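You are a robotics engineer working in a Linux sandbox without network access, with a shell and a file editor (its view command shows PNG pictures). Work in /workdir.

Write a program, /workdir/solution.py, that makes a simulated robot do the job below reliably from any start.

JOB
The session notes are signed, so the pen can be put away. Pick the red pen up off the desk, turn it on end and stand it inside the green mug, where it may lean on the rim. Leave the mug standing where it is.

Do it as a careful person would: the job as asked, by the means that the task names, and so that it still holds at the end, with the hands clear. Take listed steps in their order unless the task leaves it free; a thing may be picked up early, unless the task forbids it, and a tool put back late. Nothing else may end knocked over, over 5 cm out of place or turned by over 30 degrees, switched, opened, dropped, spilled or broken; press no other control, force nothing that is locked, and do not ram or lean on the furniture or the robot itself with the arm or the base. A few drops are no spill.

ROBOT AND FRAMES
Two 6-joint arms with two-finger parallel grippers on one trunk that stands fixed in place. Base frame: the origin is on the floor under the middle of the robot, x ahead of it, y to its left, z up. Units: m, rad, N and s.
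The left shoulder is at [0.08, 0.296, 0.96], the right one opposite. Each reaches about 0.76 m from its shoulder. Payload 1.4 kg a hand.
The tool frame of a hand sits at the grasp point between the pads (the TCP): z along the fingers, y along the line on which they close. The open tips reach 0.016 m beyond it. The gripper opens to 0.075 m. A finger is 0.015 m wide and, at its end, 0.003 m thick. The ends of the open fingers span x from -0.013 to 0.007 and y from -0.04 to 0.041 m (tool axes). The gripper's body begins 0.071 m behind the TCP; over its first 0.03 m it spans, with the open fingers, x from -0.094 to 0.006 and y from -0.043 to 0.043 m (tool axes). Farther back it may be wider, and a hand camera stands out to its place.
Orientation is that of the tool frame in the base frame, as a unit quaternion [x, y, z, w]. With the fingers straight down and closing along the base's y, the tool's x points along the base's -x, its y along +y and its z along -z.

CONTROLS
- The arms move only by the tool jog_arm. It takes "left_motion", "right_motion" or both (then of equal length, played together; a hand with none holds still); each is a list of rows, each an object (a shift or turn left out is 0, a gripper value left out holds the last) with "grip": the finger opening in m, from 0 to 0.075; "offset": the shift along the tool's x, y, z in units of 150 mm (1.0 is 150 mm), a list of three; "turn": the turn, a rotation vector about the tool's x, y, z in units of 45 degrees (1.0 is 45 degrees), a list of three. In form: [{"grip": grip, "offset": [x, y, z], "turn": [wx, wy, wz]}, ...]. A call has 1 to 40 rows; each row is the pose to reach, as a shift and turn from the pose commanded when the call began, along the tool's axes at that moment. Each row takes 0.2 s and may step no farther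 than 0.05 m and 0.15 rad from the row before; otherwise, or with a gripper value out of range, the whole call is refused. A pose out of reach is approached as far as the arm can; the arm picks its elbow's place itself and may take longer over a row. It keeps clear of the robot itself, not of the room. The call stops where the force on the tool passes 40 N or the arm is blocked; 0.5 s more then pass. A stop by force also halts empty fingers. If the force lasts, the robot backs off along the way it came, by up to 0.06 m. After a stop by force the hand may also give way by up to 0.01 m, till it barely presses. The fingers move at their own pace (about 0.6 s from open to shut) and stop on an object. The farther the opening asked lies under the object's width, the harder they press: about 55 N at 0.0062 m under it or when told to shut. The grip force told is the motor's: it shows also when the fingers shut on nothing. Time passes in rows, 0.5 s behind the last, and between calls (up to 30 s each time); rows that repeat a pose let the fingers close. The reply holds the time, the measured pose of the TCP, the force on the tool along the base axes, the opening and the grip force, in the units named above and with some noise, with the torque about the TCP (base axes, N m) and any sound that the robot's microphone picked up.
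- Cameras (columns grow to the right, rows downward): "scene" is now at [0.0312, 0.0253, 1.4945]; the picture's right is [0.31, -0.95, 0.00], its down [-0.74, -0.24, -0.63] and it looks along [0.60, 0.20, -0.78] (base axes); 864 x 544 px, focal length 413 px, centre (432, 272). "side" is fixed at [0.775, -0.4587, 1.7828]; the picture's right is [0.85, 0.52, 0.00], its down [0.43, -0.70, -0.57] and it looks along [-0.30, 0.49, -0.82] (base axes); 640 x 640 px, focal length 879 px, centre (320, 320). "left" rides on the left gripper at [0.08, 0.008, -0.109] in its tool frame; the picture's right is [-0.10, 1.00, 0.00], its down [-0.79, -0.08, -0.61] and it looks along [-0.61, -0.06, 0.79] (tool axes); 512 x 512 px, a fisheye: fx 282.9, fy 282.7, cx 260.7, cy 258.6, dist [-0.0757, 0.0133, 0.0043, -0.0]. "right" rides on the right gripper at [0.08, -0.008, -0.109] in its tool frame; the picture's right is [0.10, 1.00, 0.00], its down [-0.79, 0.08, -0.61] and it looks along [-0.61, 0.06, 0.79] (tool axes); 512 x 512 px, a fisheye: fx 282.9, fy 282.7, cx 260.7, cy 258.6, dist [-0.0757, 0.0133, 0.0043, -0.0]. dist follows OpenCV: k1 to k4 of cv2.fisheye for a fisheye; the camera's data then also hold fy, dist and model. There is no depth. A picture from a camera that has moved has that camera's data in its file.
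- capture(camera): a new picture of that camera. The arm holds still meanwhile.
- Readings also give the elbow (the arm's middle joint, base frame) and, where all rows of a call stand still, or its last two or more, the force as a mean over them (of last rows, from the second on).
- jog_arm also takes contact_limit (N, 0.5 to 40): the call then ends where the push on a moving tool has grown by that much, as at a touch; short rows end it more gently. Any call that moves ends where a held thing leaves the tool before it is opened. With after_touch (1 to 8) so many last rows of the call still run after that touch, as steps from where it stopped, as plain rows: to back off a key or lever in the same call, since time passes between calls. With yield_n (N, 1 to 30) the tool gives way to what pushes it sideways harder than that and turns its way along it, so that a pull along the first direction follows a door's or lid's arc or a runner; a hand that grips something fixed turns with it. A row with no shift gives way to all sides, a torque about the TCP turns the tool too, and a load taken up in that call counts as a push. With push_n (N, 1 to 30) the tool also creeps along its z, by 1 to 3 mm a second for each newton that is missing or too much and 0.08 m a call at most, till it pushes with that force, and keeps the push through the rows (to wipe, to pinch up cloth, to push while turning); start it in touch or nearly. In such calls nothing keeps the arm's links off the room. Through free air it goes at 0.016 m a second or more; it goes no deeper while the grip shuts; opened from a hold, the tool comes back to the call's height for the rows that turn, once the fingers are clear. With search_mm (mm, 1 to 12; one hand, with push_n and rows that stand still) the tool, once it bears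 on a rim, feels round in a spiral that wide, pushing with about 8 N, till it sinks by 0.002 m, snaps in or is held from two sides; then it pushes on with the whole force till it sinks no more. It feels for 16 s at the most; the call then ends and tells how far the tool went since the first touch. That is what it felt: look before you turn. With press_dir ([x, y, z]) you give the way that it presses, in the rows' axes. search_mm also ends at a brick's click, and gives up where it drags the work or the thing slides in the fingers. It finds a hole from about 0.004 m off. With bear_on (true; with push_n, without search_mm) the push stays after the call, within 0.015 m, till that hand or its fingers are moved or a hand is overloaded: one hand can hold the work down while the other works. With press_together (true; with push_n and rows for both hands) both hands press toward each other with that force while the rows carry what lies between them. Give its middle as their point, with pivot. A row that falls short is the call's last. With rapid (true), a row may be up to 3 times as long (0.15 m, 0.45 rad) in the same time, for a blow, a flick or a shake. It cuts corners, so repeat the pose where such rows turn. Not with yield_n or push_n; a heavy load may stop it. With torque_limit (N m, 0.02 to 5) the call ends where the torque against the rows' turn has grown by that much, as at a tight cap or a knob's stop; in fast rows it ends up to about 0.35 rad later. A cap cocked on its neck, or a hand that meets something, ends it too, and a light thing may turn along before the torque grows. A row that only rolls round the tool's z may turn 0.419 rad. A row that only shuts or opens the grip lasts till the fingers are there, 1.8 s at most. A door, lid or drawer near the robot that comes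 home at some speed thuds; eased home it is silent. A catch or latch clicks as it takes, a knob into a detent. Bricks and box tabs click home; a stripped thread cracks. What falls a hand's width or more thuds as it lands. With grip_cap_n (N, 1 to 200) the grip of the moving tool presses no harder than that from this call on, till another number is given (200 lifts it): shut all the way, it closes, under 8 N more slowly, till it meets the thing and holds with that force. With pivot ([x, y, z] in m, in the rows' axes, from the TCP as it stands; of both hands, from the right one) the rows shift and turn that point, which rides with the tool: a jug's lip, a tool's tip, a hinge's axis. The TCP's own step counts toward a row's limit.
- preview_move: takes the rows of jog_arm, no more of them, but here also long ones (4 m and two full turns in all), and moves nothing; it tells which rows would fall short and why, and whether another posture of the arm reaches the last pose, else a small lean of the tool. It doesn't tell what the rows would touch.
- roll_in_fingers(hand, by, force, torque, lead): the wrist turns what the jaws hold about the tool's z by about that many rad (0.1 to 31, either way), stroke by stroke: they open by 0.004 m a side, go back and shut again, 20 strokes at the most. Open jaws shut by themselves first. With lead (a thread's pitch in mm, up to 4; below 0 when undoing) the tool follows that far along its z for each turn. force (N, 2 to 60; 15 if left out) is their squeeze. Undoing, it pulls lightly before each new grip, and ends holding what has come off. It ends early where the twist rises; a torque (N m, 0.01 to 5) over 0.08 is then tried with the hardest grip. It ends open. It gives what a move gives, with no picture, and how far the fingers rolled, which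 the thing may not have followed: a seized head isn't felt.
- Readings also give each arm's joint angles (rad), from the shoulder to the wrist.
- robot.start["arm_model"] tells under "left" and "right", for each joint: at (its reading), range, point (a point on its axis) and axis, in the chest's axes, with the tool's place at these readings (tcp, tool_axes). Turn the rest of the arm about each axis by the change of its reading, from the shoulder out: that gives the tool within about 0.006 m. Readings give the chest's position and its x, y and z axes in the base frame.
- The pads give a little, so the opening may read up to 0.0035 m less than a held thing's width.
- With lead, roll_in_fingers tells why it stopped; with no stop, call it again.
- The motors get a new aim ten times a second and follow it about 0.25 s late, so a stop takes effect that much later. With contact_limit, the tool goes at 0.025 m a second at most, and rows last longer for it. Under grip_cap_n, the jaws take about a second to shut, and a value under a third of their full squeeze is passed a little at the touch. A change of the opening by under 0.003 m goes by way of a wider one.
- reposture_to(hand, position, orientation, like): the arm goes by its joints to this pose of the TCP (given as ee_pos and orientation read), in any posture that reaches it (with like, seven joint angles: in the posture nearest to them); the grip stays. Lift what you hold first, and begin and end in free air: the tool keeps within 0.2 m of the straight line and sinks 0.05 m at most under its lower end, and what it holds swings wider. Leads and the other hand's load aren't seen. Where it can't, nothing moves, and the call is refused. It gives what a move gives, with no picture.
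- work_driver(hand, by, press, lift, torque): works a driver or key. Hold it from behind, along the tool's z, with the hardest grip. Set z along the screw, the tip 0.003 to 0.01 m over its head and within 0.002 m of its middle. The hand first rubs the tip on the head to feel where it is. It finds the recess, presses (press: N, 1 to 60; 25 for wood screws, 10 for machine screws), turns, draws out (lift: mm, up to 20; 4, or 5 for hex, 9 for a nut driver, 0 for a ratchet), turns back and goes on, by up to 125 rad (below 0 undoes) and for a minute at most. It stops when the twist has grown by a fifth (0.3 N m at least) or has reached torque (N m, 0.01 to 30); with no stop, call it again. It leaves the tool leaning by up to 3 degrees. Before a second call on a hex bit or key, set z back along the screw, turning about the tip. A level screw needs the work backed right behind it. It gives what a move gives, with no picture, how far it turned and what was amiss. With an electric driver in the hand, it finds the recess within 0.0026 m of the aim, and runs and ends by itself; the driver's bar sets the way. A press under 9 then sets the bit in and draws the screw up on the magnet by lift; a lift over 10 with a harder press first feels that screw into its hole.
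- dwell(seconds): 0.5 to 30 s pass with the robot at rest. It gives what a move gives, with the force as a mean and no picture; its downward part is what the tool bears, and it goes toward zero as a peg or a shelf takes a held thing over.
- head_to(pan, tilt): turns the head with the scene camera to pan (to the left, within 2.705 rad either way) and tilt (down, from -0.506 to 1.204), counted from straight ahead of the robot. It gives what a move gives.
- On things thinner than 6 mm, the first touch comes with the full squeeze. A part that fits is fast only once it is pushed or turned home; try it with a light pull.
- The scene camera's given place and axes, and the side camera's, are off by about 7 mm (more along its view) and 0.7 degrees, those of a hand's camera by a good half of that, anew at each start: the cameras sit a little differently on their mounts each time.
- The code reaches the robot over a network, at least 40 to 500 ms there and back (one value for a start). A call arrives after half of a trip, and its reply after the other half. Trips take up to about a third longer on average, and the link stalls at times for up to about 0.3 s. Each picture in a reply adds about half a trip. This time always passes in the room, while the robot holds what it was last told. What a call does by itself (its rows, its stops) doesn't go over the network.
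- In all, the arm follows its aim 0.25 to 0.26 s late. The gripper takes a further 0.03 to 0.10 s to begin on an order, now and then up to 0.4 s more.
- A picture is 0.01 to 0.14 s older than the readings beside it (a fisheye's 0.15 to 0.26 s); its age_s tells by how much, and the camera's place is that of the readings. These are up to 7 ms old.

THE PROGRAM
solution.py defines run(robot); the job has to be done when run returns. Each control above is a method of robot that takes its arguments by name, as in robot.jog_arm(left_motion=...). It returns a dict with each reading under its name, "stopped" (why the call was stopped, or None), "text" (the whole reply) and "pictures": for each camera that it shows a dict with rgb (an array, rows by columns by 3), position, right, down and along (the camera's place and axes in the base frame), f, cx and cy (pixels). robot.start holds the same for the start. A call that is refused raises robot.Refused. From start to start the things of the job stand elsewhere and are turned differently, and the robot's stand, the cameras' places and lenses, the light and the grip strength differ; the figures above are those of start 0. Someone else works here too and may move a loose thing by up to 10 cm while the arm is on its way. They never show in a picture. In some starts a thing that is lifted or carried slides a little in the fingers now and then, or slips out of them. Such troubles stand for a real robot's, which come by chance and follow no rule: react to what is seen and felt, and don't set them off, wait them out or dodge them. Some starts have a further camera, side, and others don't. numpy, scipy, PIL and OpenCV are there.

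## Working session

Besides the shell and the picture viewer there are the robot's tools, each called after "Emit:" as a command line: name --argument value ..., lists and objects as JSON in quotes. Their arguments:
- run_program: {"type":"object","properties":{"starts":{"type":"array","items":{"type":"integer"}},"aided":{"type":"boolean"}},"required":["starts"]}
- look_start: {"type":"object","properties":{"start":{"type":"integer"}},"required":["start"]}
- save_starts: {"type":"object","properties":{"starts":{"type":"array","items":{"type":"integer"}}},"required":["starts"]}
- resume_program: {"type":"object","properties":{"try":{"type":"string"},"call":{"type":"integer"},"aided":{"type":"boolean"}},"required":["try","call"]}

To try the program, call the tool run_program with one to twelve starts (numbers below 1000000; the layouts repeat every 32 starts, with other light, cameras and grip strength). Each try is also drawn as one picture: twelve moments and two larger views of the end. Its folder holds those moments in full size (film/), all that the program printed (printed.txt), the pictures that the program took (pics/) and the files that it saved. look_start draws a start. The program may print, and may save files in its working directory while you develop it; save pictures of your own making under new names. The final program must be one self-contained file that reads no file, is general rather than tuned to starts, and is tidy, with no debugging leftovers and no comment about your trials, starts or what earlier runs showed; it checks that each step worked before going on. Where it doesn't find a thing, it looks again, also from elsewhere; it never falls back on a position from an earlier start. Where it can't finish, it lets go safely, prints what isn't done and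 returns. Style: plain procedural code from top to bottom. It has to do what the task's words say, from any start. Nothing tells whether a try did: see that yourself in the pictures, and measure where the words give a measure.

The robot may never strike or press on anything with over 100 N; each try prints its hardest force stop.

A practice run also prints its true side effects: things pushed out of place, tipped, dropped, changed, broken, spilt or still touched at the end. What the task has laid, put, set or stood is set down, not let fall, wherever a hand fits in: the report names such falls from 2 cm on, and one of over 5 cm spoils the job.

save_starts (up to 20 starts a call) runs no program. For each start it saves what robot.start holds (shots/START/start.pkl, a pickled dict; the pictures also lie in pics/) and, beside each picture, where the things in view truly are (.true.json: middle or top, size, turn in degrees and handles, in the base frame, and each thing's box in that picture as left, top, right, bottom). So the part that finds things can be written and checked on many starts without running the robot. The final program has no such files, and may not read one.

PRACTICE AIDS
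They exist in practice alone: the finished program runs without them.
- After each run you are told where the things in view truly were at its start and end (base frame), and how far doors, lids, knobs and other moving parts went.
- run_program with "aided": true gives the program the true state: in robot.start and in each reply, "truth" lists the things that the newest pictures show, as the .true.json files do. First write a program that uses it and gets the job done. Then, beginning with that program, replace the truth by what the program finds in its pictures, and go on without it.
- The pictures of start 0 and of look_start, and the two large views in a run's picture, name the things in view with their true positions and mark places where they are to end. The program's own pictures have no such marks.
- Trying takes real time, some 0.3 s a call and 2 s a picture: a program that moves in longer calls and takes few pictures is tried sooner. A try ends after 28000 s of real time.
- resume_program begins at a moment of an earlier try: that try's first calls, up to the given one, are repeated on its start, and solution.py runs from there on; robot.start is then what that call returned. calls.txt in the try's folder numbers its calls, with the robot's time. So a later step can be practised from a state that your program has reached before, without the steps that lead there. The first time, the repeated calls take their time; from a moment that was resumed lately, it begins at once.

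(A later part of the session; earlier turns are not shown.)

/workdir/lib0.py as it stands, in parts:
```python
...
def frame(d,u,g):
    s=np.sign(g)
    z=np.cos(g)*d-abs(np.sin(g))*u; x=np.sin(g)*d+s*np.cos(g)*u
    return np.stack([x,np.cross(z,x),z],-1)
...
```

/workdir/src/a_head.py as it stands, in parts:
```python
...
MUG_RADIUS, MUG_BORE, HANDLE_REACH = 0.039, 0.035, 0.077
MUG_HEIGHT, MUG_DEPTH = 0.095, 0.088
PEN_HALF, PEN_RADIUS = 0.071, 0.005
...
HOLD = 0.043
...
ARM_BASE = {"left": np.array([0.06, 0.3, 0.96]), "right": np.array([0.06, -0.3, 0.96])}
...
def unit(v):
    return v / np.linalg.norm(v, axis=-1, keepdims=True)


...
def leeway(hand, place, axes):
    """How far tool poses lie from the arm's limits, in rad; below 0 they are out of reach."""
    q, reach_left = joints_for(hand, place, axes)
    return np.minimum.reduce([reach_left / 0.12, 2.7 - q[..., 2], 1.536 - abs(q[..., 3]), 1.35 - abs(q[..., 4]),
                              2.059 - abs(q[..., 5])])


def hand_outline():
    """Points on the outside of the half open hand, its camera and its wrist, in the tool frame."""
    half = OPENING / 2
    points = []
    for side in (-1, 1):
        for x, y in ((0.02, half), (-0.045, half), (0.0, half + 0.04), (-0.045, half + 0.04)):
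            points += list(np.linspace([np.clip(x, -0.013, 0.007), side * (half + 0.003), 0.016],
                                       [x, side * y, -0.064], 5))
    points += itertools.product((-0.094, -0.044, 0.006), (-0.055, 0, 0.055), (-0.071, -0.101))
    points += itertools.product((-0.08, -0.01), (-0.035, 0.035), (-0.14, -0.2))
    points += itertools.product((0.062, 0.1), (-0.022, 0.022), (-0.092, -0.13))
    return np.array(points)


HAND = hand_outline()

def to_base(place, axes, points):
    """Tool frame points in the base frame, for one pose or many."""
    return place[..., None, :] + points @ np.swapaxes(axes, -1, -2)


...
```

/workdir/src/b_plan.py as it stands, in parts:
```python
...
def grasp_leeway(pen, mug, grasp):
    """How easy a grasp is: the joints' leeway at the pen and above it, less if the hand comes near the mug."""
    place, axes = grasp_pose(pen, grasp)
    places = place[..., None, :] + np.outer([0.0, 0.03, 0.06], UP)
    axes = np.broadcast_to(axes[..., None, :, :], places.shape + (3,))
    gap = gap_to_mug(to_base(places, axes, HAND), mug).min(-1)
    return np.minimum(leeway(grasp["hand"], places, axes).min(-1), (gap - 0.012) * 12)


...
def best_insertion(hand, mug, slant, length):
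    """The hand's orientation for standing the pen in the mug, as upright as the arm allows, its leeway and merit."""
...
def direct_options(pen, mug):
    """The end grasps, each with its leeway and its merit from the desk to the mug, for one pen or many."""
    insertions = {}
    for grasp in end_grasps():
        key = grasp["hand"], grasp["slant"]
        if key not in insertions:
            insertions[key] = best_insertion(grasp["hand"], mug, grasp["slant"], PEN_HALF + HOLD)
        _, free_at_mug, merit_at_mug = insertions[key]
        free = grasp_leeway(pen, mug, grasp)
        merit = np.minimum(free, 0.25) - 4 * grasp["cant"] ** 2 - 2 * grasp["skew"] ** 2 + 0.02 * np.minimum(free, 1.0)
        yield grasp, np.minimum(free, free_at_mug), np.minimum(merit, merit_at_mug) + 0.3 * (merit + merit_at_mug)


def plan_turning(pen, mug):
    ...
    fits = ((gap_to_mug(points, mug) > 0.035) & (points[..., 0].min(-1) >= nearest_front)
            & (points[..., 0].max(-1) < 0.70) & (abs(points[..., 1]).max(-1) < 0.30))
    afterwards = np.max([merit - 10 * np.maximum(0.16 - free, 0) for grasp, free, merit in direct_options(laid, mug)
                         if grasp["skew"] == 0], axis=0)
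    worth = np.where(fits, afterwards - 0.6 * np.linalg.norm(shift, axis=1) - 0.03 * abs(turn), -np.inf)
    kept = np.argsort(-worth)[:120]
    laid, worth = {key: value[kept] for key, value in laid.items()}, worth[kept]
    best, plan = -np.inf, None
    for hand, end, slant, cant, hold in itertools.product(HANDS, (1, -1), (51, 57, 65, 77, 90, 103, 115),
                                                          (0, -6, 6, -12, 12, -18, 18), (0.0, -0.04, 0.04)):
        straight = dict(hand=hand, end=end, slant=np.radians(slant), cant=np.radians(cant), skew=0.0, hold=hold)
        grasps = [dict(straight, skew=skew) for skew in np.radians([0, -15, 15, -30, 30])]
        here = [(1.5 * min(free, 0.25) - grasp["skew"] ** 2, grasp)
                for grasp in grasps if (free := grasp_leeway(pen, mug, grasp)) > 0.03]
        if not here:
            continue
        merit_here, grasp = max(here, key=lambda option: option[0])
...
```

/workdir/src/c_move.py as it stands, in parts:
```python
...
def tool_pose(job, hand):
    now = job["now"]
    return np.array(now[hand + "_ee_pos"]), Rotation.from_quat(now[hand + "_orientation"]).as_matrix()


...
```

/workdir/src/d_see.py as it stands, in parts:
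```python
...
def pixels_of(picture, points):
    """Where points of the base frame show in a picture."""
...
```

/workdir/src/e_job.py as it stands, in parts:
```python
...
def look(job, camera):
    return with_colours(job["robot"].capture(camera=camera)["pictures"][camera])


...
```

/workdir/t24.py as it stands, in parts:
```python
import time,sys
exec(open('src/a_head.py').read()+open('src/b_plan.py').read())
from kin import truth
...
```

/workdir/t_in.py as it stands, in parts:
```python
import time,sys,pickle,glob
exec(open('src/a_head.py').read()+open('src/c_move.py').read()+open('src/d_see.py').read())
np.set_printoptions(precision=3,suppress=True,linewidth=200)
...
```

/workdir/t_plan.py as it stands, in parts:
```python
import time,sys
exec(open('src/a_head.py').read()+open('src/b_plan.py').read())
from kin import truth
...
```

View /workdir/pics/a.png

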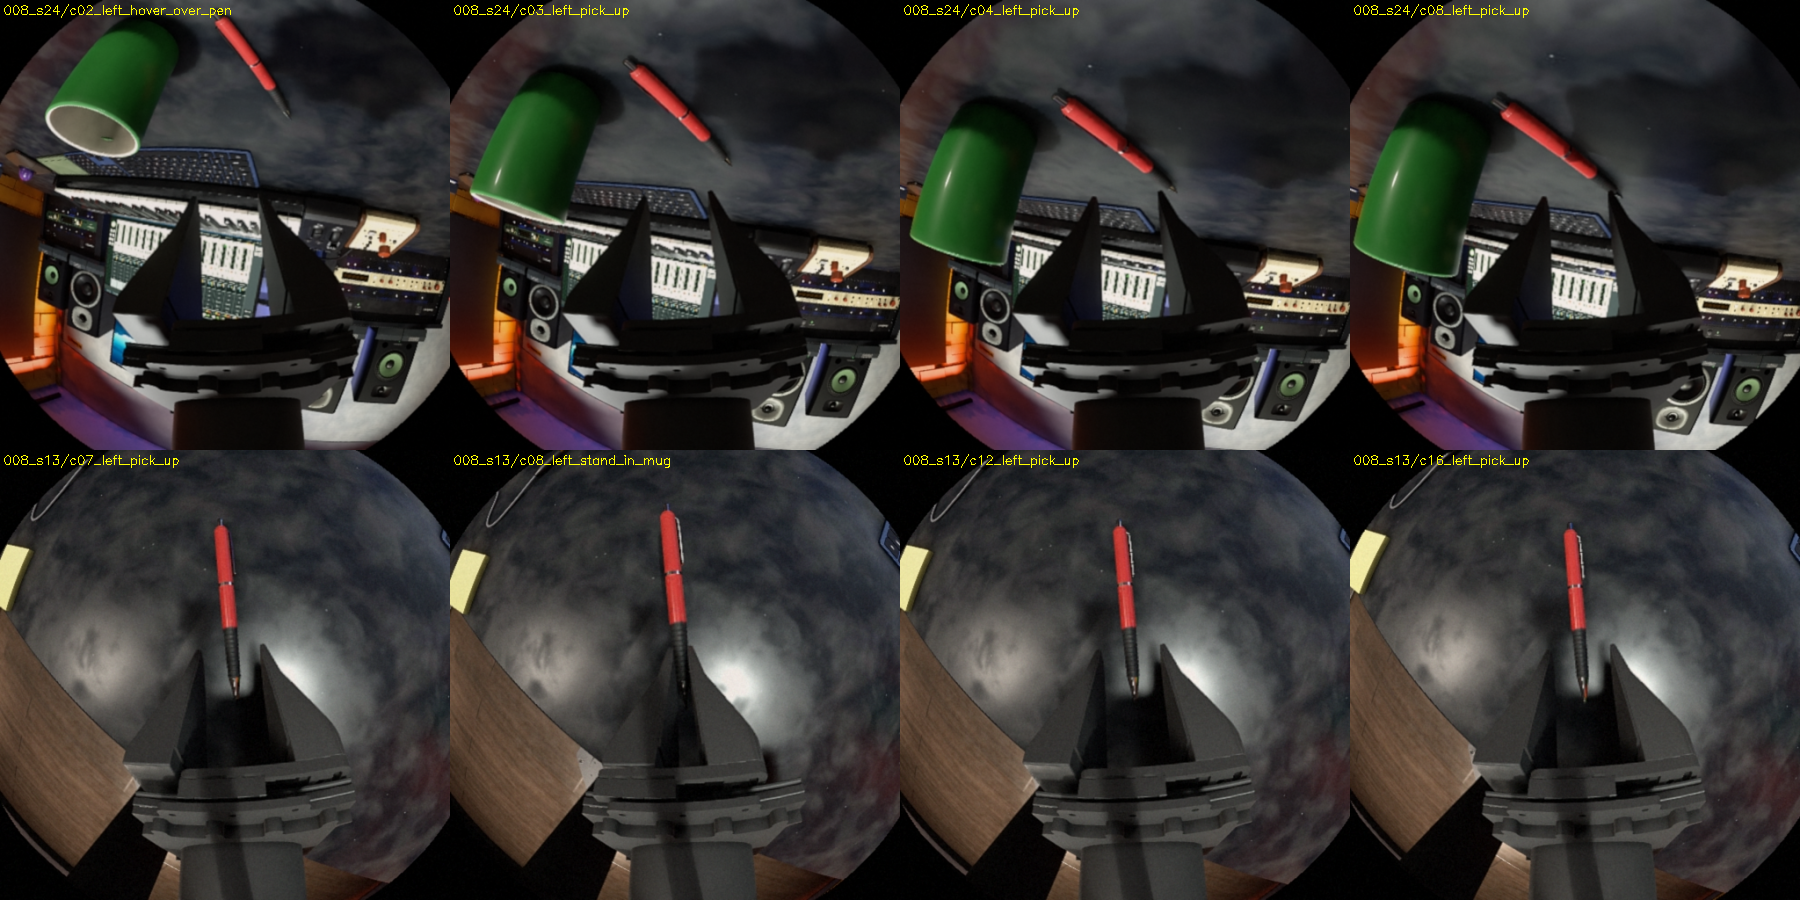

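```bash
cd /workdir && cat > t_f.py <<'EOF'
import pickle,cv2,numpy as np
exec(open('src/a_head.py').read()+open('src/c_move.py').read()+open('src/d_see.py').read())
ims=[]
a=pickle.load(open('shots/13/start.pkl','rb'))
for pic,st in [(a['pictures']['left'],a)]+[(d['pic'],d['state']) for d in (pickle.load(open(f,'rb')) for f in ('runs/008_start13/c07_left_pick_up.pkl','runs/008_start13/c08_left_stand_in_mug.pkl'))]:
    im=(255*(pic['rgb'][...,::-1]/255.)**0.5).astype(np.uint8);im=cv2.resize(im[200:480,60:460],None,fx=3,fy=3,interpolation=cv2.INTER_CUBIC)
    OPENING=st['left_grip_width'];P=to_base(*tool_pose(dict(now=st),'left'),hand_outline())
    for u,v in pixels_of(pic,P): cv2.circle(im,(int((u-60)*3),int((v-200)*3)),3,(0,0,255),-1)
    for k in range(0,400,20): cv2.putText(im,str(k+60),(k*3,10),0,.35,(0,255,255))
    for k in range(20,280,20): cv2.putText(im,str(k+200),(0,k*3),0,.35,(0,255,255))
    ims.append(im)
cv2.imwrite('pics/a.png',np.vstack([np.hstack(ims[:2]),np.hstack([ims[2],ims[2]*0])]))
EOF
python t_f.py
```

```text
(no output)
```

View /workdir/pics/a.png

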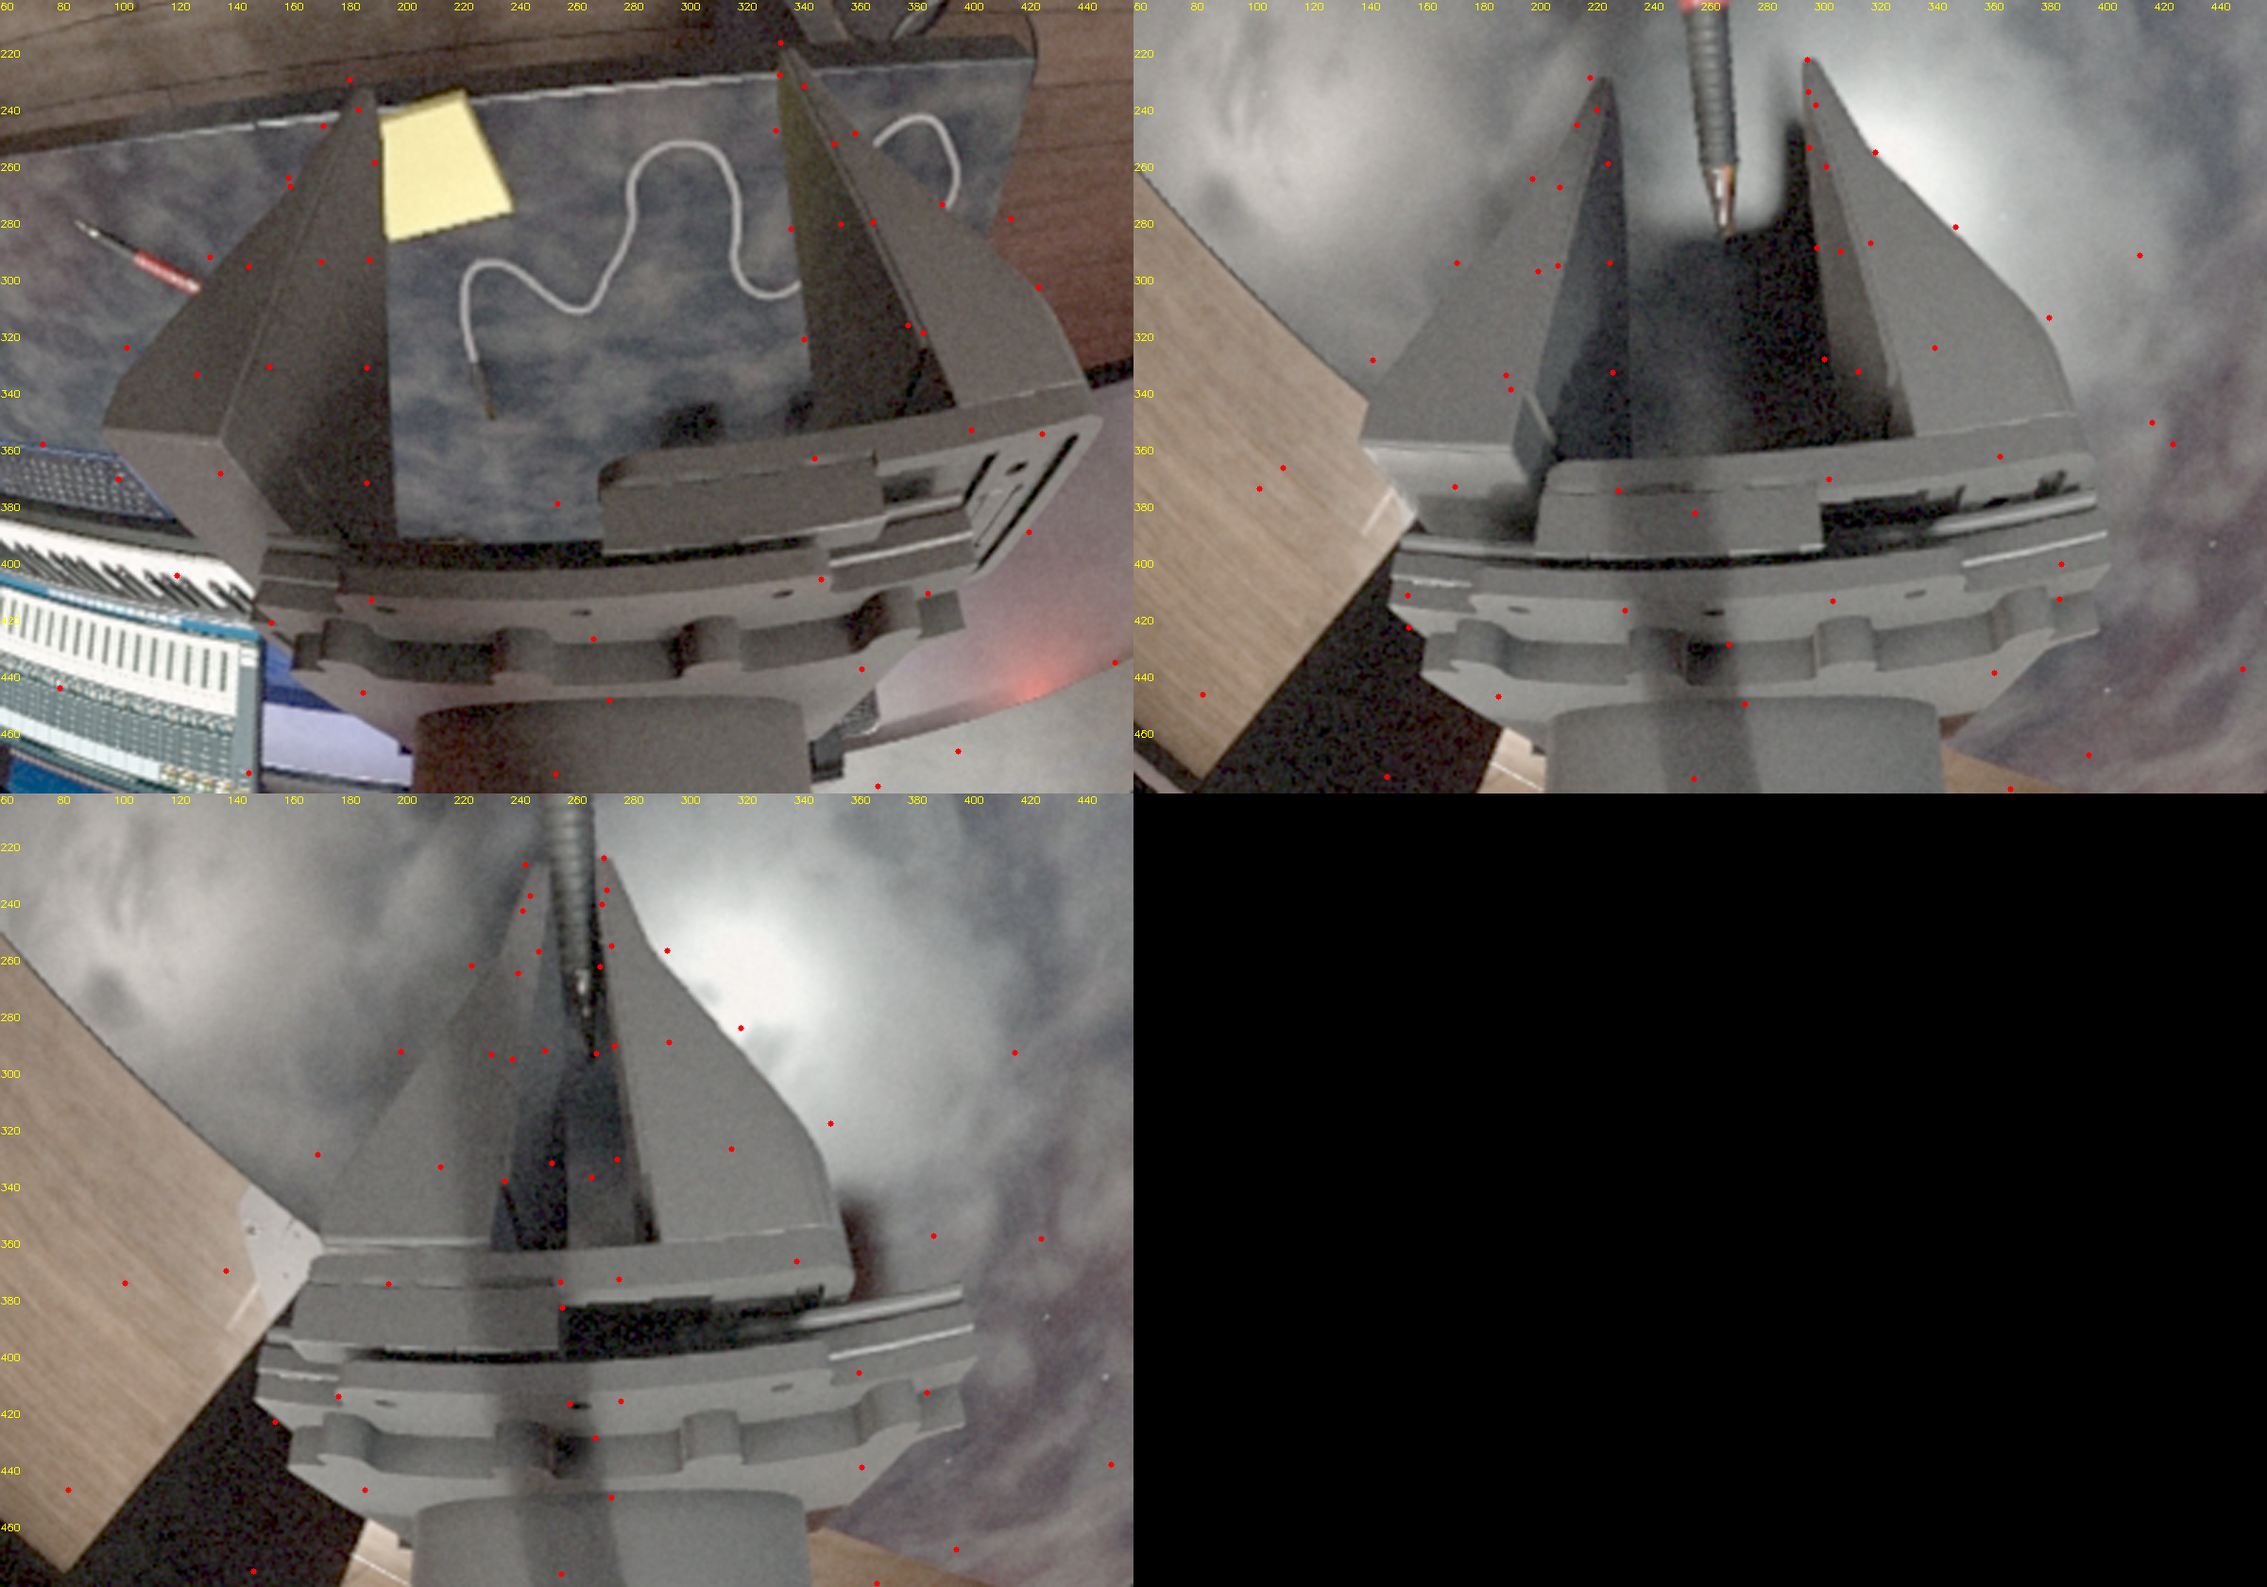

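```bash
cd /workdir && python - <<'EOF'
s=open('src/a_head.py').read()
old=s[s.index('def hand_outline('):s.index('HAND = hand_outline()')]
new='''def hand_outline():
    """Points on the outside of the half open hand, its camera and its wrist, in the tool frame."""
    points = []
    for z, flare, back, front in ((0.016, 0.003, -0.013, 0.007), (-0.004, 0.012, -0.021, 0.008),
                                  (-0.024, 0.021, -0.033, 0.009), (-0.044, 0.027, -0.045, 0.01),
                                  (-0.064, 0.027, -0.06, 0.012)):
        points += itertools.product((back, (back + front) / 2, front), (-OPENING / 2 - flare, OPENING / 2 + flare), [z])
    points += itertools.product(np.linspace(-0.094, 0.006, 4), (-0.044, 0, 0.044), (-0.071, -0.101))
    points += itertools.product((-0.08, -0.01), (-0.035, 0.035), (-0.14, -0.2))
    points += itertools.product((0.062, 0.1), (-0.022, 0.022), (-0.092, -0.13))
    return np.array(points)


'''
s=s.replace(old,new);open('src/a_head.py','w').write(s)
s=open('src/b_plan.py').read()
s=s.replace("return np.minimum(leeway(grasp[\"hand\"], places, axes).min(-1), (gap - 0.012) * 12)","return np.minimum(leeway(grasp[\"hand\"], places, axes).min(-1), (gap - 0.004) * 8)")
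s=s.replace('''            insertions[key] = best_insertion(grasp["hand"], mug, grasp["slant"], PEN_HALF + HOLD)
''','''            farther = mug["place"] + MUG_DOUBT * unit((mug["place"] - ARM_BASE[grasp["hand"]]) * [1, 1, 0])
            insertions[key] = best_insertion(grasp["hand"], dict(mug, place=farther), grasp["slant"], PEN_HALF + HOLD)
''')
s=s.replace("(51, 57, 65, 77, 90, 103, 115)","(51, 57, 65, 77, 90, 103, 113, 122)")
open('src/b_plan.py','w').write(s)
s=open('src/a_head.py').read()
s=s.replace("MUG_HEIGHT, MUG_DEPTH = 0.095, 0.088","MUG_HEIGHT, MUG_DEPTH, MUG_DOUBT = 0.095, 0.088, 0.018")
open('src/a_head.py','w').write(s)
EOF
timeout 550 python t_plan.py $(seq 0 31) | cut -c1-200
```

```text
 0 l e-1 sl -58 ca   0 sk   0 h 0.04 free 0.19 look 0.19  | lean  0 free 0.37 path free 0.19 gap 0.035 low 0.034 xmin 0.52
 1 r e-1 sl -70 ca   6 sk   0 h 0.04 free 0.25 look 0.35  | lean  0 free 0.42 path free 0.35 gap 0.036 low 0.034 xmin 0.48
 2 l e 1 sl -70 ca   0 sk   0 h 0.04 free 0.37 look 0.36  | lean  0 free 0.28 path free 0.37 gap 0.043 low 0.036 xmin 0.43
 3 l e 1 sl -70 ca   0 sk   0 h 0.04 free 0.27 look 0.27  | lean  0 free 0.42 path free 0.27 gap 0.043 low 0.036 xmin 0.44
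 4 r e 1 sl -58 ca   0 sk   0 h 0.04 free 0.34 look 0.18  | lean  0 free 0.52 path free 0.40 gap 0.043 low 0.034 xmin 0.35
 5 l e 1 sl  77 ca   0 sk   0 h 0.00 free 0.63 look 0.48 RELAY [0. 0.] 45 -> l e 1 sl -70 ca   0 sk   0 h 0.04 free 0.34 look 0.34  | lean  8 free 0.31 path free 0.34 gap 0.042 low 0.036 xmin 0.45
 6 l e 1 sl -58 ca   0 sk -12 h 0.04 free 0.18 look 0.18  | lean  0 free 0.52 path free 0.18 gap 0.042 low 0.034 xmin 0.41
 7 l e 1 sl  77 ca   0 sk   0 h 0.00 free 0.30 look 0.16 RELAY [0. 0.] 30 -> l e 1 sl -70 ca   0 sk   0 h 0.04 free 0.36 look 0.36  | lean  8 free 0.34 path free 0.36 gap 0.022 low 0.036 xmin 0.49
 8 l e 1 sl  77 ca   0 sk   0 h 0.00 free 0.37 look 0.23 RELAY [0. 0.] 60 -> l e 1 sl -64 ca   0 sk   0 h 0.04 free 0.37 look 0.37  | lean  0 free 0.47 path free 0.37 gap 0.043 low 0.035 xmin 0.46
 9 l e-1 sl -70 ca   0 sk   0 h 0.04 free 0.44 look 0.44  | lean  8 free 0.33 path free 0.44 gap 0.022 low 0.036 xmin 0.41
10 l e 1 sl -58 ca   0 sk   0 h 0.04 free 0.51 look 0.51  | lean  0 free 0.52 path free 0.51 gap 0.043 low 0.034 xmin 0.36
11 l e-1 sl -70 ca  -6 sk   0 h 0.04 free 0.38 look 0.27  | lean  8 free 0.33 path free 0.40 gap 0.042 low 0.034 xmin 0.42
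12 l e 1 sl -70 ca   0 sk  12 h 0.04 free 0.31 look 0.35  | lean  0 free 0.38 path free 0.35 gap 0.022 low 0.036 xmin 0.42
13 l e 1 sl  77 ca  -6 sk  15 h 0.00 free 0.36 look 0.36 RELAY [ 0.   -0.11] 45 -> r e-1 sl -58 ca   0 sk   0 h 0.04 free 0.18 look 0.18  | lean  0 free 0.52 path free 0.18 gap 0.043 low 0.034 xmin 0.
14 l e-1 sl -70 ca   0 sk   0 h 0.04 free 0.24 look 0.08  | lean  0 free 0.42 path free 0.27 gap 0.043 low 0.036 xmin 0.46
15 l e-1 sl -64 ca   0 sk   0 h 0.04 free 0.40 look 0.33  | lean  0 free 0.47 path free 0.48 gap 0.043 low 0.035 xmin 0.42
16 l e-1 sl  77 ca   0 sk   0 h 0.00 free 0.44 look 0.46 RELAY [0. 0.] 60 -> l e-1 sl -58 ca   0 sk   0 h 0.04 free 0.49 look 0.49  | lean  0 free 0.52 path free 0.49 gap 0.043 low 0.034 xmin 0.42
17 r e 1 sl -58 ca   0 sk -12 h 0.04 free 0.14 look 0.14  | lean  0 free 0.38 path free 0.14 gap 0.041 low 0.034 xmin 0.43
18 l e 1 sl  77 ca   0 sk   0 h 0.04 free 0.32 look 0.18 RELAY [-0.02  0.02] 45 -> l e 1 sl -64 ca   0 sk   0 h 0.04 free 0.29 look 0.30  | lean  0 free 0.45 path free 0.34 gap 0.040 low 0.035 xmin 0.
19 r e 1 sl -70 ca   6 sk -12 h 0.04 free 0.24 look 0.13  | lean  0 free 0.21 path free 0.19 gap 0.024 low 0.034 xmin 0.42
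20 l e 1 sl -64 ca   0 sk  12 h 0.04 free 0.31 look 0.31  | lean 14 free 0.36 path free 0.31 gap 0.041 low 0.035 xmin 0.40
21 l e 1 sl -70 ca   0 sk   0 h 0.04 free 0.31 look 0.31  | lean  0 free 0.38 path free 0.31 gap 0.022 low 0.036 xmin 0.41
22 r e 1 sl  77 ca   0 sk   0 h 0.00 free 0.46 look 0.57 RELAY [0. 0.] 30 -> r e 1 sl -64 ca   0 sk   0 h 0.04 free 0.36 look 0.36  | lean  0 free 0.47 path free 0.36 gap 0.043 low 0.035 xmin 0.43
23 l e 1 sl  77 ca   0 sk   0 h 0.00 free 0.38 look 0.24 RELAY [0. 0.] 30 -> l e 1 sl -70 ca   0 sk   0 h 0.04 free 0.44 look 0.39  | lean 14 free 0.25 path free 0.44 gap 0.023 low 0.036 xmin 0.49
24 r e 1 sl  51 ca   0 sk -15 h 0.00 free 0.05 look -0.06 RELAY [-0.05  0.05] 15 -> l e 1 sl -58 ca   0 sk   0 h 0.04 free 0.24 look 0.15  | lean  0 free 0.20 path free 0.26 gap 0.041 low 0.034 xmin 0
25 l e 1 sl  77 ca   0 sk   0 h 0.04 free 0.28 look 0.26 RELAY [0. 0.] 30 -> r e 1 sl -58 ca   0 sk   0 h 0.04 free 0.31 look 0.31  | lean  0 free 0.49 path free 0.31 gap 0.040 low 0.034 xmin 0.36
26 r e 1 sl  65 ca   0 sk   0 h 0.04 free 0.54 look 0.40 RELAY [-0.02 -0.02] 60 -> r e 1 sl -64 ca   0 sk   0 h 0.04 free 0.27 look 0.27  | lean  0 free 0.45 path free 0.27 gap 0.022 low 0.035 xmin 0.
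27 r e 1 sl -58 ca   0 sk   0 h 0.04 free 0.33 look 0.37  | lean  0 free 0.52 path free 0.37 gap 0.043 low 0.034 xmin 0.37
28 l e 1 sl -64 ca   0 sk  12 h 0.04 free 0.25 look 0.25  | lean 14 free 0.34 path free 0.25 gap 0.041 low 0.035 xmin 0.46
29 l e-1 sl -70 ca   0 sk  12 h 0.04 free 0.23 look 0.12  | lean 14 free 0.25 path free 0.24 gap 0.022 low 0.036 xmin 0.48
30 l e 1 sl  65 ca   0 sk   0 h 0.00 free 0.37 look 0.37 RELAY [0. 0.] 45 -> l e 1 sl -70 ca   0 sk   0 h 0.04 free 0.33 look 0.30  | lean  0 free 0.38 path free 0.33 gap 0.043 low 0.036 xmin 0.49
31 l e 1 sl  51 ca   0 sk   0 h 0.00 free 0.33 look 0.23 RELAY [-0.05  0.05] 60 -> l e 1 sl -70 ca   0 sk   0 h 0.04 free 0.24 look 0.22  | lean  0 free 0.33 path free 0.24 gap 0.024 low 0.036 xmin 0.
```

```bash
cd /workdir && cat mk.sh && wc -l src/*.py && cat src/a_head.py src/b_plan.py
```

```text
#!/bin/sh
cd /workdir
cat src/a_head.py src/b_plan.py src/c_move.py src/d_see.py src/e_job.py > solution.py
[ "$1" = dev ] && cat src/z_dev.py >> solution.py
python -m py_compile solution.py
  144 src/a_head.py
  142 src/b_plan.py
  100 src/c_move.py
  247 src/d_see.py
  239 src/e_job.py
   79 src/z_aided.py
   61 src/z_dev.py
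 1012 total
"""Pick the red pen up off the desk and stand it in the green mug.

The pen is taken by one end, running out on the side of the hand's camera, so that tilting the hand hangs it upright
with both the pen and the mug in that camera's view. Where neither arm can do that from the way the pen lies, the
pen is first laid down turned. A round that goes wrong ends with the hands clear and a fresh look at the desk.
"""
import itertools

import cv2
import numpy as np
from scipy.optimize import minimize
from scipy.spatial.transform import Rotation, Slerp
from scipy.special import expit

UP = np.array([0.0, 0.0, 1.0])
HANDS = ("left", "right")

# The desk, the mug and the pen. Places on the pen count from its middle toward its point.
DESK = 0.76
WORK_AREA = ((0.28, 0.80), (-0.50, 0.50))
MUG_RADIUS, MUG_BORE, HANDLE_REACH = 0.039, 0.035, 0.077
MUG_HEIGHT, MUG_DEPTH, MUG_DOUBT = 0.095, 0.088, 0.018
PEN_HALF, PEN_RADIUS = 0.071, 0.005
BARREL, BAND = (-0.062, 0.021), -0.010
BARREL_LENGTH = BARREL[1] - BARREL[0]
HOLD = 0.043

# The arms and hands.
ARM_BASE = {"left": np.array([0.06, 0.3, 0.96]), "right": np.array([0.06, -0.3, 0.96])}
SHOULDER_OUT, UPPER_ARM, WRIST_LINK = 0.02, 0.264, 0.074
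FOREARM, FOREARM_KINK = np.hypot(0.245, 0.06), np.arctan2(0.06, 0.245)
WRIST_TO_TCP = np.array([0.044, 0.0, 0.1663])
PARK = {"left": np.array([0.28, 0.45, 0.98]), "right": np.array([0.28, -0.45, 0.98])}
FINGERS_DOWN = np.diag([-1.0, 1.0, -1.0])
PINCH = np.array([0.0, 0.0, 0.011])
OPENING, SQUEEZE = 0.034, 30.0
LOOK_HEIGHT, LIFT, HOVER, STAND_BACK = 0.115, 0.04, 0.025, 0.08
ROUNDS = 10


# ---------------------------------------------------------------- geometry

def unit(v):
    return v / np.linalg.norm(v, axis=-1, keepdims=True)


def heading(angle):
    angle = np.asarray(angle, float)
    return np.stack([np.cos(angle), np.sin(angle), np.zeros_like(angle)], -1)


def turn_between(a, b):
    """The rotation vector that takes the orientation a to b, in a's axes."""
    return Rotation.from_matrix(a.T @ b).as_rotvec()


def hand_frame(pen_way, hand_side, slant):
    """The tool's axes when the pen runs out at the angle slant from its z: away from the hand's camera, or toward
    it if slant is below 0. hand_side is the normal of the pen on which the hand lies."""
    z = np.cos(slant) * pen_way - abs(np.sin(slant)) * hand_side
    x = -np.sin(slant) * pen_way - np.sign(slant) * np.cos(slant) * hand_side
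    return np.stack([x, np.cross(z, x), z], -1)


def along_pen(slant, distances):
    """Points of the tool frame that lie so far from the pinch along a pen held at the angle slant."""
    return PINCH + np.multiply.outer(distances, [-np.sin(slant), 0.0, np.cos(slant)])


def joints_for(hand, place, axes):
    """Joint angles (swing, shoulder, elbow, pitch, sideways, roll) for tool poses, and the reach left over."""
    wrist = place - axes @ WRIST_TO_TCP - ARM_BASE[hand]
    swing = np.arctan2(wrist[..., 1], wrist[..., 0])
    out, across = heading(swing), heading(swing + np.pi / 2)
    x, z = axes[..., 0], axes[..., 2]
    sideways = np.arcsin(np.clip((z * across).sum(-1), -1, 1))
    dip = np.arctan2(-z[..., 2], (z * out).sum(-1))
    x_unrolled = -np.sin(dip)[..., None] * out - np.cos(dip)[..., None] * UP
    roll = np.arctan2((x * np.cross(z, x_unrolled)).sum(-1), (x * x_unrolled).sum(-1))
    a = np.hypot(wrist[..., 0], wrist[..., 1]) - SHOULDER_OUT - WRIST_LINK * np.cos(dip)
    b = wrist[..., 2] + WRIST_LINK * np.sin(dip)
    span = np.hypot(a, b)
    bend = np.arccos(np.clip((span ** 2 - UPPER_ARM ** 2 - FOREARM ** 2) / (2 * UPPER_ARM * FOREARM), -1, 1))
    shoulder = np.arctan2(a, b) - np.arctan2(FOREARM * np.sin(bend), UPPER_ARM + FOREARM * np.cos(bend))
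    elbow = bend + FOREARM_KINK
    pitch = dip - shoulder - elbow + np.pi / 2
    return np.stack([swing, shoulder, elbow, pitch, sideways, roll], -1), UPPER_ARM + FOREARM - span


def poses_for(hand, joints):
    """The tool's places and axes for rows of joint angles."""
    swing, shoulder, elbow, pitch, sideways, roll = (joints[:, k, None] for k in range(6))
    out, across = heading(swing[:, 0]), heading(swing[:, 0] + np.pi / 2)
    fore = shoulder + elbow - FOREARM_KINK
    dip = shoulder + elbow + pitch - np.pi / 2
    ahead = np.cos(dip) * out - np.sin(dip) * UP
    wrist = (ARM_BASE[hand] + (SHOULDER_OUT + UPPER_ARM * np.sin(shoulder) + FOREARM * np.sin(fore)) * out
             + (UPPER_ARM * np.cos(shoulder) + FOREARM * np.cos(fore)) * UP + WRIST_LINK * ahead)
    z = np.cos(sideways) * ahead + np.sin(sideways) * across
    x_unrolled = -np.sin(dip) * out - np.cos(dip) * UP
    x = np.cos(roll) * x_unrolled + np.sin(roll) * np.cross(z, x_unrolled)
    axes = np.stack([x, np.cross(z, x), z], -1)
    return wrist + axes @ WRIST_TO_TCP, axes


def leeway(hand, place, axes):
    """How far tool poses lie from the arm's limits, in rad; below 0 they are out of reach."""
    q, reach_left = joints_for(hand, place, axes)
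    return np.minimum.reduce([reach_left / 0.12, 2.7 - q[..., 2], 1.536 - abs(q[..., 3]), 1.35 - abs(q[..., 4]),
                              2.059 - abs(q[..., 5])])


def hand_outline():
    """Points on the outside of the half open hand, its camera and its wrist, in the tool frame."""
    points = []
    for z, flare, back, front in ((0.016, 0.003, -0.013, 0.007), (-0.004, 0.012, -0.021, 0.008),
                                  (-0.024, 0.021, -0.033, 0.009), (-0.044, 0.027, -0.045, 0.01),
                                  (-0.064, 0.027, -0.06, 0.012)):
        points += itertools.product((back, (back + front) / 2, front), (-OPENING / 2 - flare, OPENING / 2 + flare), [z])
    points += itertools.product(np.linspace(-0.094, 0.006, 4), (-0.044, 0, 0.044), (-0.071, -0.101))
    points += itertools.product((-0.08, -0.01), (-0.035, 0.035), (-0.14, -0.2))
    points += itertools.product((0.062, 0.1), (-0.022, 0.022), (-0.092, -0.13))
    return np.array(points)


HAND = hand_outline()


def to_base(place, axes, points):
    """Tool frame points in the base frame, for one pose or many."""
    return place[..., None, :] + points @ np.swapaxes(axes, -1, -2)


def gap_to_mug(points, mug):
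    """The least distance of each set of points from the mug, with its handle wherever that may be."""
    offset = points[..., :2] - mug["place"][:2]
    above = points[..., 2] - mug["place"][2] - MUG_HEIGHT
    gap = np.hypot(np.maximum(np.linalg.norm(offset, axis=-1) - MUG_RADIUS, 0), np.maximum(above, 0))
    for way in heading(mug["handles"]):
        aside = np.linalg.norm(offset - (HANDLE_REACH - 0.02) * way[:2], axis=-1) - 0.02
        gap = np.minimum(gap, np.hypot(np.maximum(aside, 0), np.maximum(above + 0.008, 0)))
    return gap.min(-1)


# ---------------------------------------------------------------- planning

def grasp_pose(pen, grasp):
    """The tool pose at which the finger ends pinch the lying pen as the grasp says."""
    way = grasp["end"] * pen["way"]
    held_way = np.cos(grasp["skew"]) * way + np.sin(grasp["skew"]) * np.cross(UP, way)
    side = np.cos(grasp["cant"]) * UP + np.sin(grasp["cant"]) * np.cross(UP, held_way)
    axes = hand_frame(held_way, side, grasp["slant"])
    return pen["place"] - grasp["hold"] * way - axes @ PINCH, axes


def grasp_leeway(pen, mug, grasp):
    """How easy a grasp is: the joints' leeway at the pen and above it, less if the hand comes near the mug."""
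    place, axes = grasp_pose(pen, grasp)
    places = place[..., None, :] + np.outer([0.0, 0.03, 0.06], UP)
    axes = np.broadcast_to(axes[..., None, :, :], places.shape + (3,))
    gap = gap_to_mug(to_base(places, axes, HAND), mug).min(-1)
    return np.minimum(leeway(grasp["hand"], places, axes).min(-1), (gap - 0.004) * 8)


def insertion_place(mug, axes, slant, length, depth):
    """The tool's place with the pen's low end so far under the mug's rim. That end passes through the middle of the
    mouth; a pen that leans ends as far from the wall at the rim as it does on the floor."""
    way = axes @ (along_pen(slant, 1.0) - PINCH)
    aside = (way / -way[..., 2:] + UP) * np.clip(0.8 * depth, 0, MUG_DEPTH / 2)
    return mug["place"] + (MUG_HEIGHT - depth) * UP + aside - axes @ along_pen(slant, length)


def viewing_place(mug, axes, slant, length):
    """The tool's place short of the mug, from which its camera sees the whole rim."""
    return insertion_place(mug, axes, slant, length, -HOVER) - STAND_BACK * unit(axes[..., 2] * [1, 1, 0])


def best_insertion(hand, mug, slant, length):
    """The hand's orientation for standing the pen in the mug, as upright as the arm allows, its leeway and merit."""
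    leans = [(0.0, 0.0)] + list(itertools.product(np.radians([8, 14, 20]), np.radians(np.arange(0, 360, 30))))
    lean, toward = np.repeat(np.array(leans), 72, axis=0).T
    way = np.sin(lean)[:, None] * heading(toward) - np.cos(lean)[:, None] * UP
    side = heading(np.tile(np.radians(np.arange(0, 360, 5)), len(leans)))
    axes = hand_frame(way, unit(side - (side * way).sum(-1, keepdims=True) * way), slant)
    over, down = (insertion_place(mug, axes, slant, length, depth) for depth in (-HOVER, MUG_DEPTH))
    body = to_base(down, axes, HAND[HAND[:, 2] < -0.04])
    gap = np.minimum(gap_to_mug(body, mug), body[..., 2].min(-1) - DESK)
    free = np.minimum.reduce([leeway(hand, viewing_place(mug, axes, slant, length), axes), leeway(hand, over, axes),
                              leeway(hand, down, axes), (gap - 0.012) * 12])
    merit = np.minimum(free, 0.2) - 0.9 * lean ** 2 + 0.02 * free
    best = merit.argmax()
    return axes[best], free[best], merit[best]


def end_grasps():
    """All grasps by an end of the pen that leave enough of it free to reach the mug's floor."""
    return [dict(hand=hand, end=end, slant=np.radians(slant), cant=np.radians(cant), skew=np.radians(skew), hold=HOLD)
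            for hand, end, slant, cant, skew in itertools.product(
                HANDS, (1, -1), (-58, -64, -70), (0, -6, 6), (0, -12, 12))]


def direct_options(pen, mug):
    """The end grasps, each with its leeway and its merit from the desk to the mug, for one pen or many."""
    insertions = {}
    for grasp in end_grasps():
        key = grasp["hand"], grasp["slant"]
        if key not in insertions:
            farther = mug["place"] + MUG_DOUBT * unit((mug["place"] - ARM_BASE[grasp["hand"]]) * [1, 1, 0])
            insertions[key] = best_insertion(grasp["hand"], dict(mug, place=farther), grasp["slant"], PEN_HALF + HOLD)
        _, free_at_mug, merit_at_mug = insertions[key]
        free = grasp_leeway(pen, mug, grasp)
        merit = np.minimum(free, 0.25) - 4 * grasp["cant"] ** 2 - 2 * grasp["skew"] ** 2 + 0.02 * np.minimum(free, 1.0)
        yield grasp, np.minimum(free, free_at_mug), np.minimum(merit, merit_at_mug) + 0.3 * (merit + merit_at_mug)


def plan_turning(pen, mug):
    """A grasp near the pen's middle, and a place close by to lay it from which it can go into the mug."""
    shifts = [np.zeros(3)] + [far * heading(a) for far in (0.035, 0.07, 0.11) for a in np.radians(np.arange(0, 360, 45))]
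    turns = np.radians(np.arange(-90, 91, 15))
    shift = np.repeat(np.array(shifts), len(turns), axis=0)
    turn = np.tile(turns, len(shifts))
    laid = dict(place=pen["place"] + shift, way=heading(np.arctan2(pen["way"][1], pen["way"][0]) + turn))
    along = np.linspace(-PEN_HALF, PEN_HALF, 7)[:, None]
    points = laid["place"][:, None] + along * laid["way"][:, None]
    nearest_front = min(0.50, (pen["place"] + along * pen["way"])[:, 0].min())
    fits = ((gap_to_mug(points, mug) > 0.035) & (points[..., 0].min(-1) >= nearest_front)
            & (points[..., 0].max(-1) < 0.70) & (abs(points[..., 1]).max(-1) < 0.30))
    afterwards = np.max([merit - 10 * np.maximum(0.16 - free, 0) for grasp, free, merit in direct_options(laid, mug)
                         if grasp["skew"] == 0], axis=0)
    worth = np.where(fits, afterwards - 0.6 * np.linalg.norm(shift, axis=1) - 0.03 * abs(turn), -np.inf)
    kept = np.argsort(-worth)[:120]
    laid, worth = {key: value[kept] for key, value in laid.items()}, worth[kept]
    best, plan = -np.inf, None
    for hand, end, slant, cant, hold in itertools.product(HANDS, (1, -1), (51, 57, 65, 77, 90, 103, 113, 122),
                                                          (0, -6, 6, -12, 12, -18, 18), (0.0, -0.04, 0.04)):
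        straight = dict(hand=hand, end=end, slant=np.radians(slant), cant=np.radians(cant), skew=0.0, hold=hold)
        grasps = [dict(straight, skew=skew) for skew in np.radians([0, -15, 15, -30, 30])]
        here = [(1.5 * min(free, 0.25) - grasp["skew"] ** 2, grasp)
                for grasp in grasps if (free := grasp_leeway(pen, mug, grasp)) > 0.03]
        if not here:
            continue
        merit_here, grasp = max(here, key=lambda option: option[0])
        free = grasp_leeway(laid, mug, straight)
        merit = worth + merit_here + np.minimum(free, 0.2) - 3 * grasp["cant"] ** 2 - abs(hold)
        merit -= 0.3 * max(0.0, np.radians(75) - grasp["slant"])
        merit[free < 0.05] = -np.inf
        k = merit.argmax()
        if merit[k] > best:
            best, plan = merit[k], dict(grasp, lay_at=dict(place=laid["place"][k], way=laid["way"][k]))
    return plan


def plan_grasp(pen, mug):
    """The best grasp, or None. One that only serves to turn the pen holds where to lay it, as lay_at."""
    options = list(direct_options(pen, mug))
    for least in (0.12, 0.02):
        usable = [option for option in options if option[1] >= least]
        grasp = max(usable, key=lambda option: option[2])[0] if usable else plan_turning(pen, mug)
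        if grasp:
            return grasp
    return None


def plan_path(hand, start, goal, mug, load):
    """Tool poses from start to goal that stay in reach and keep the hand and its load off the desk and the mug."""
    t = np.linspace(0, 1, 41)[:, None]
    first, last = joints_for(hand, *start)[0], joints_for(hand, *goal)[0]
    by_joints, axes = poses_for(hand, first + t * (last - first))
    by_joints += (1 - t) * (start[0] - by_joints[0]) + t * (goal[0] - by_joints[-1])
    straight = start[0] + t * (goal[0] - start[0])
    arch = np.sin(np.pi / 2 * np.minimum(1, 3 * np.minimum(t, 1 - t))) * UP
    outline = np.vstack([HAND, load])
    best, path = -np.inf, None
    for rise, share in itertools.product(np.arange(0, 0.16, 0.025), (0.0, 0.5, 1.0)):
        places = straight + share * (by_joints - straight) + rise * arch
        points = to_base(places, axes, outline)
        gap = np.minimum(gap_to_mug(points, mug), points[..., 2].min(-1) - DESK)
        wanted = np.minimum(0.04, np.minimum(gap[0] + 0.1 * t, gap[-1] + 0.1 * (1 - t)))[:, 0]
        free = leeway(hand, places, axes)
        merit = (20 * (gap - wanted).min() + 2 * min(0.0, free.min() - min(0.08, free[0], free[-1]))
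                 - 0.2 * rise - 0.01 * share)
        if merit > best:
            best, path = merit, list(zip(places, axes))
    return path
```

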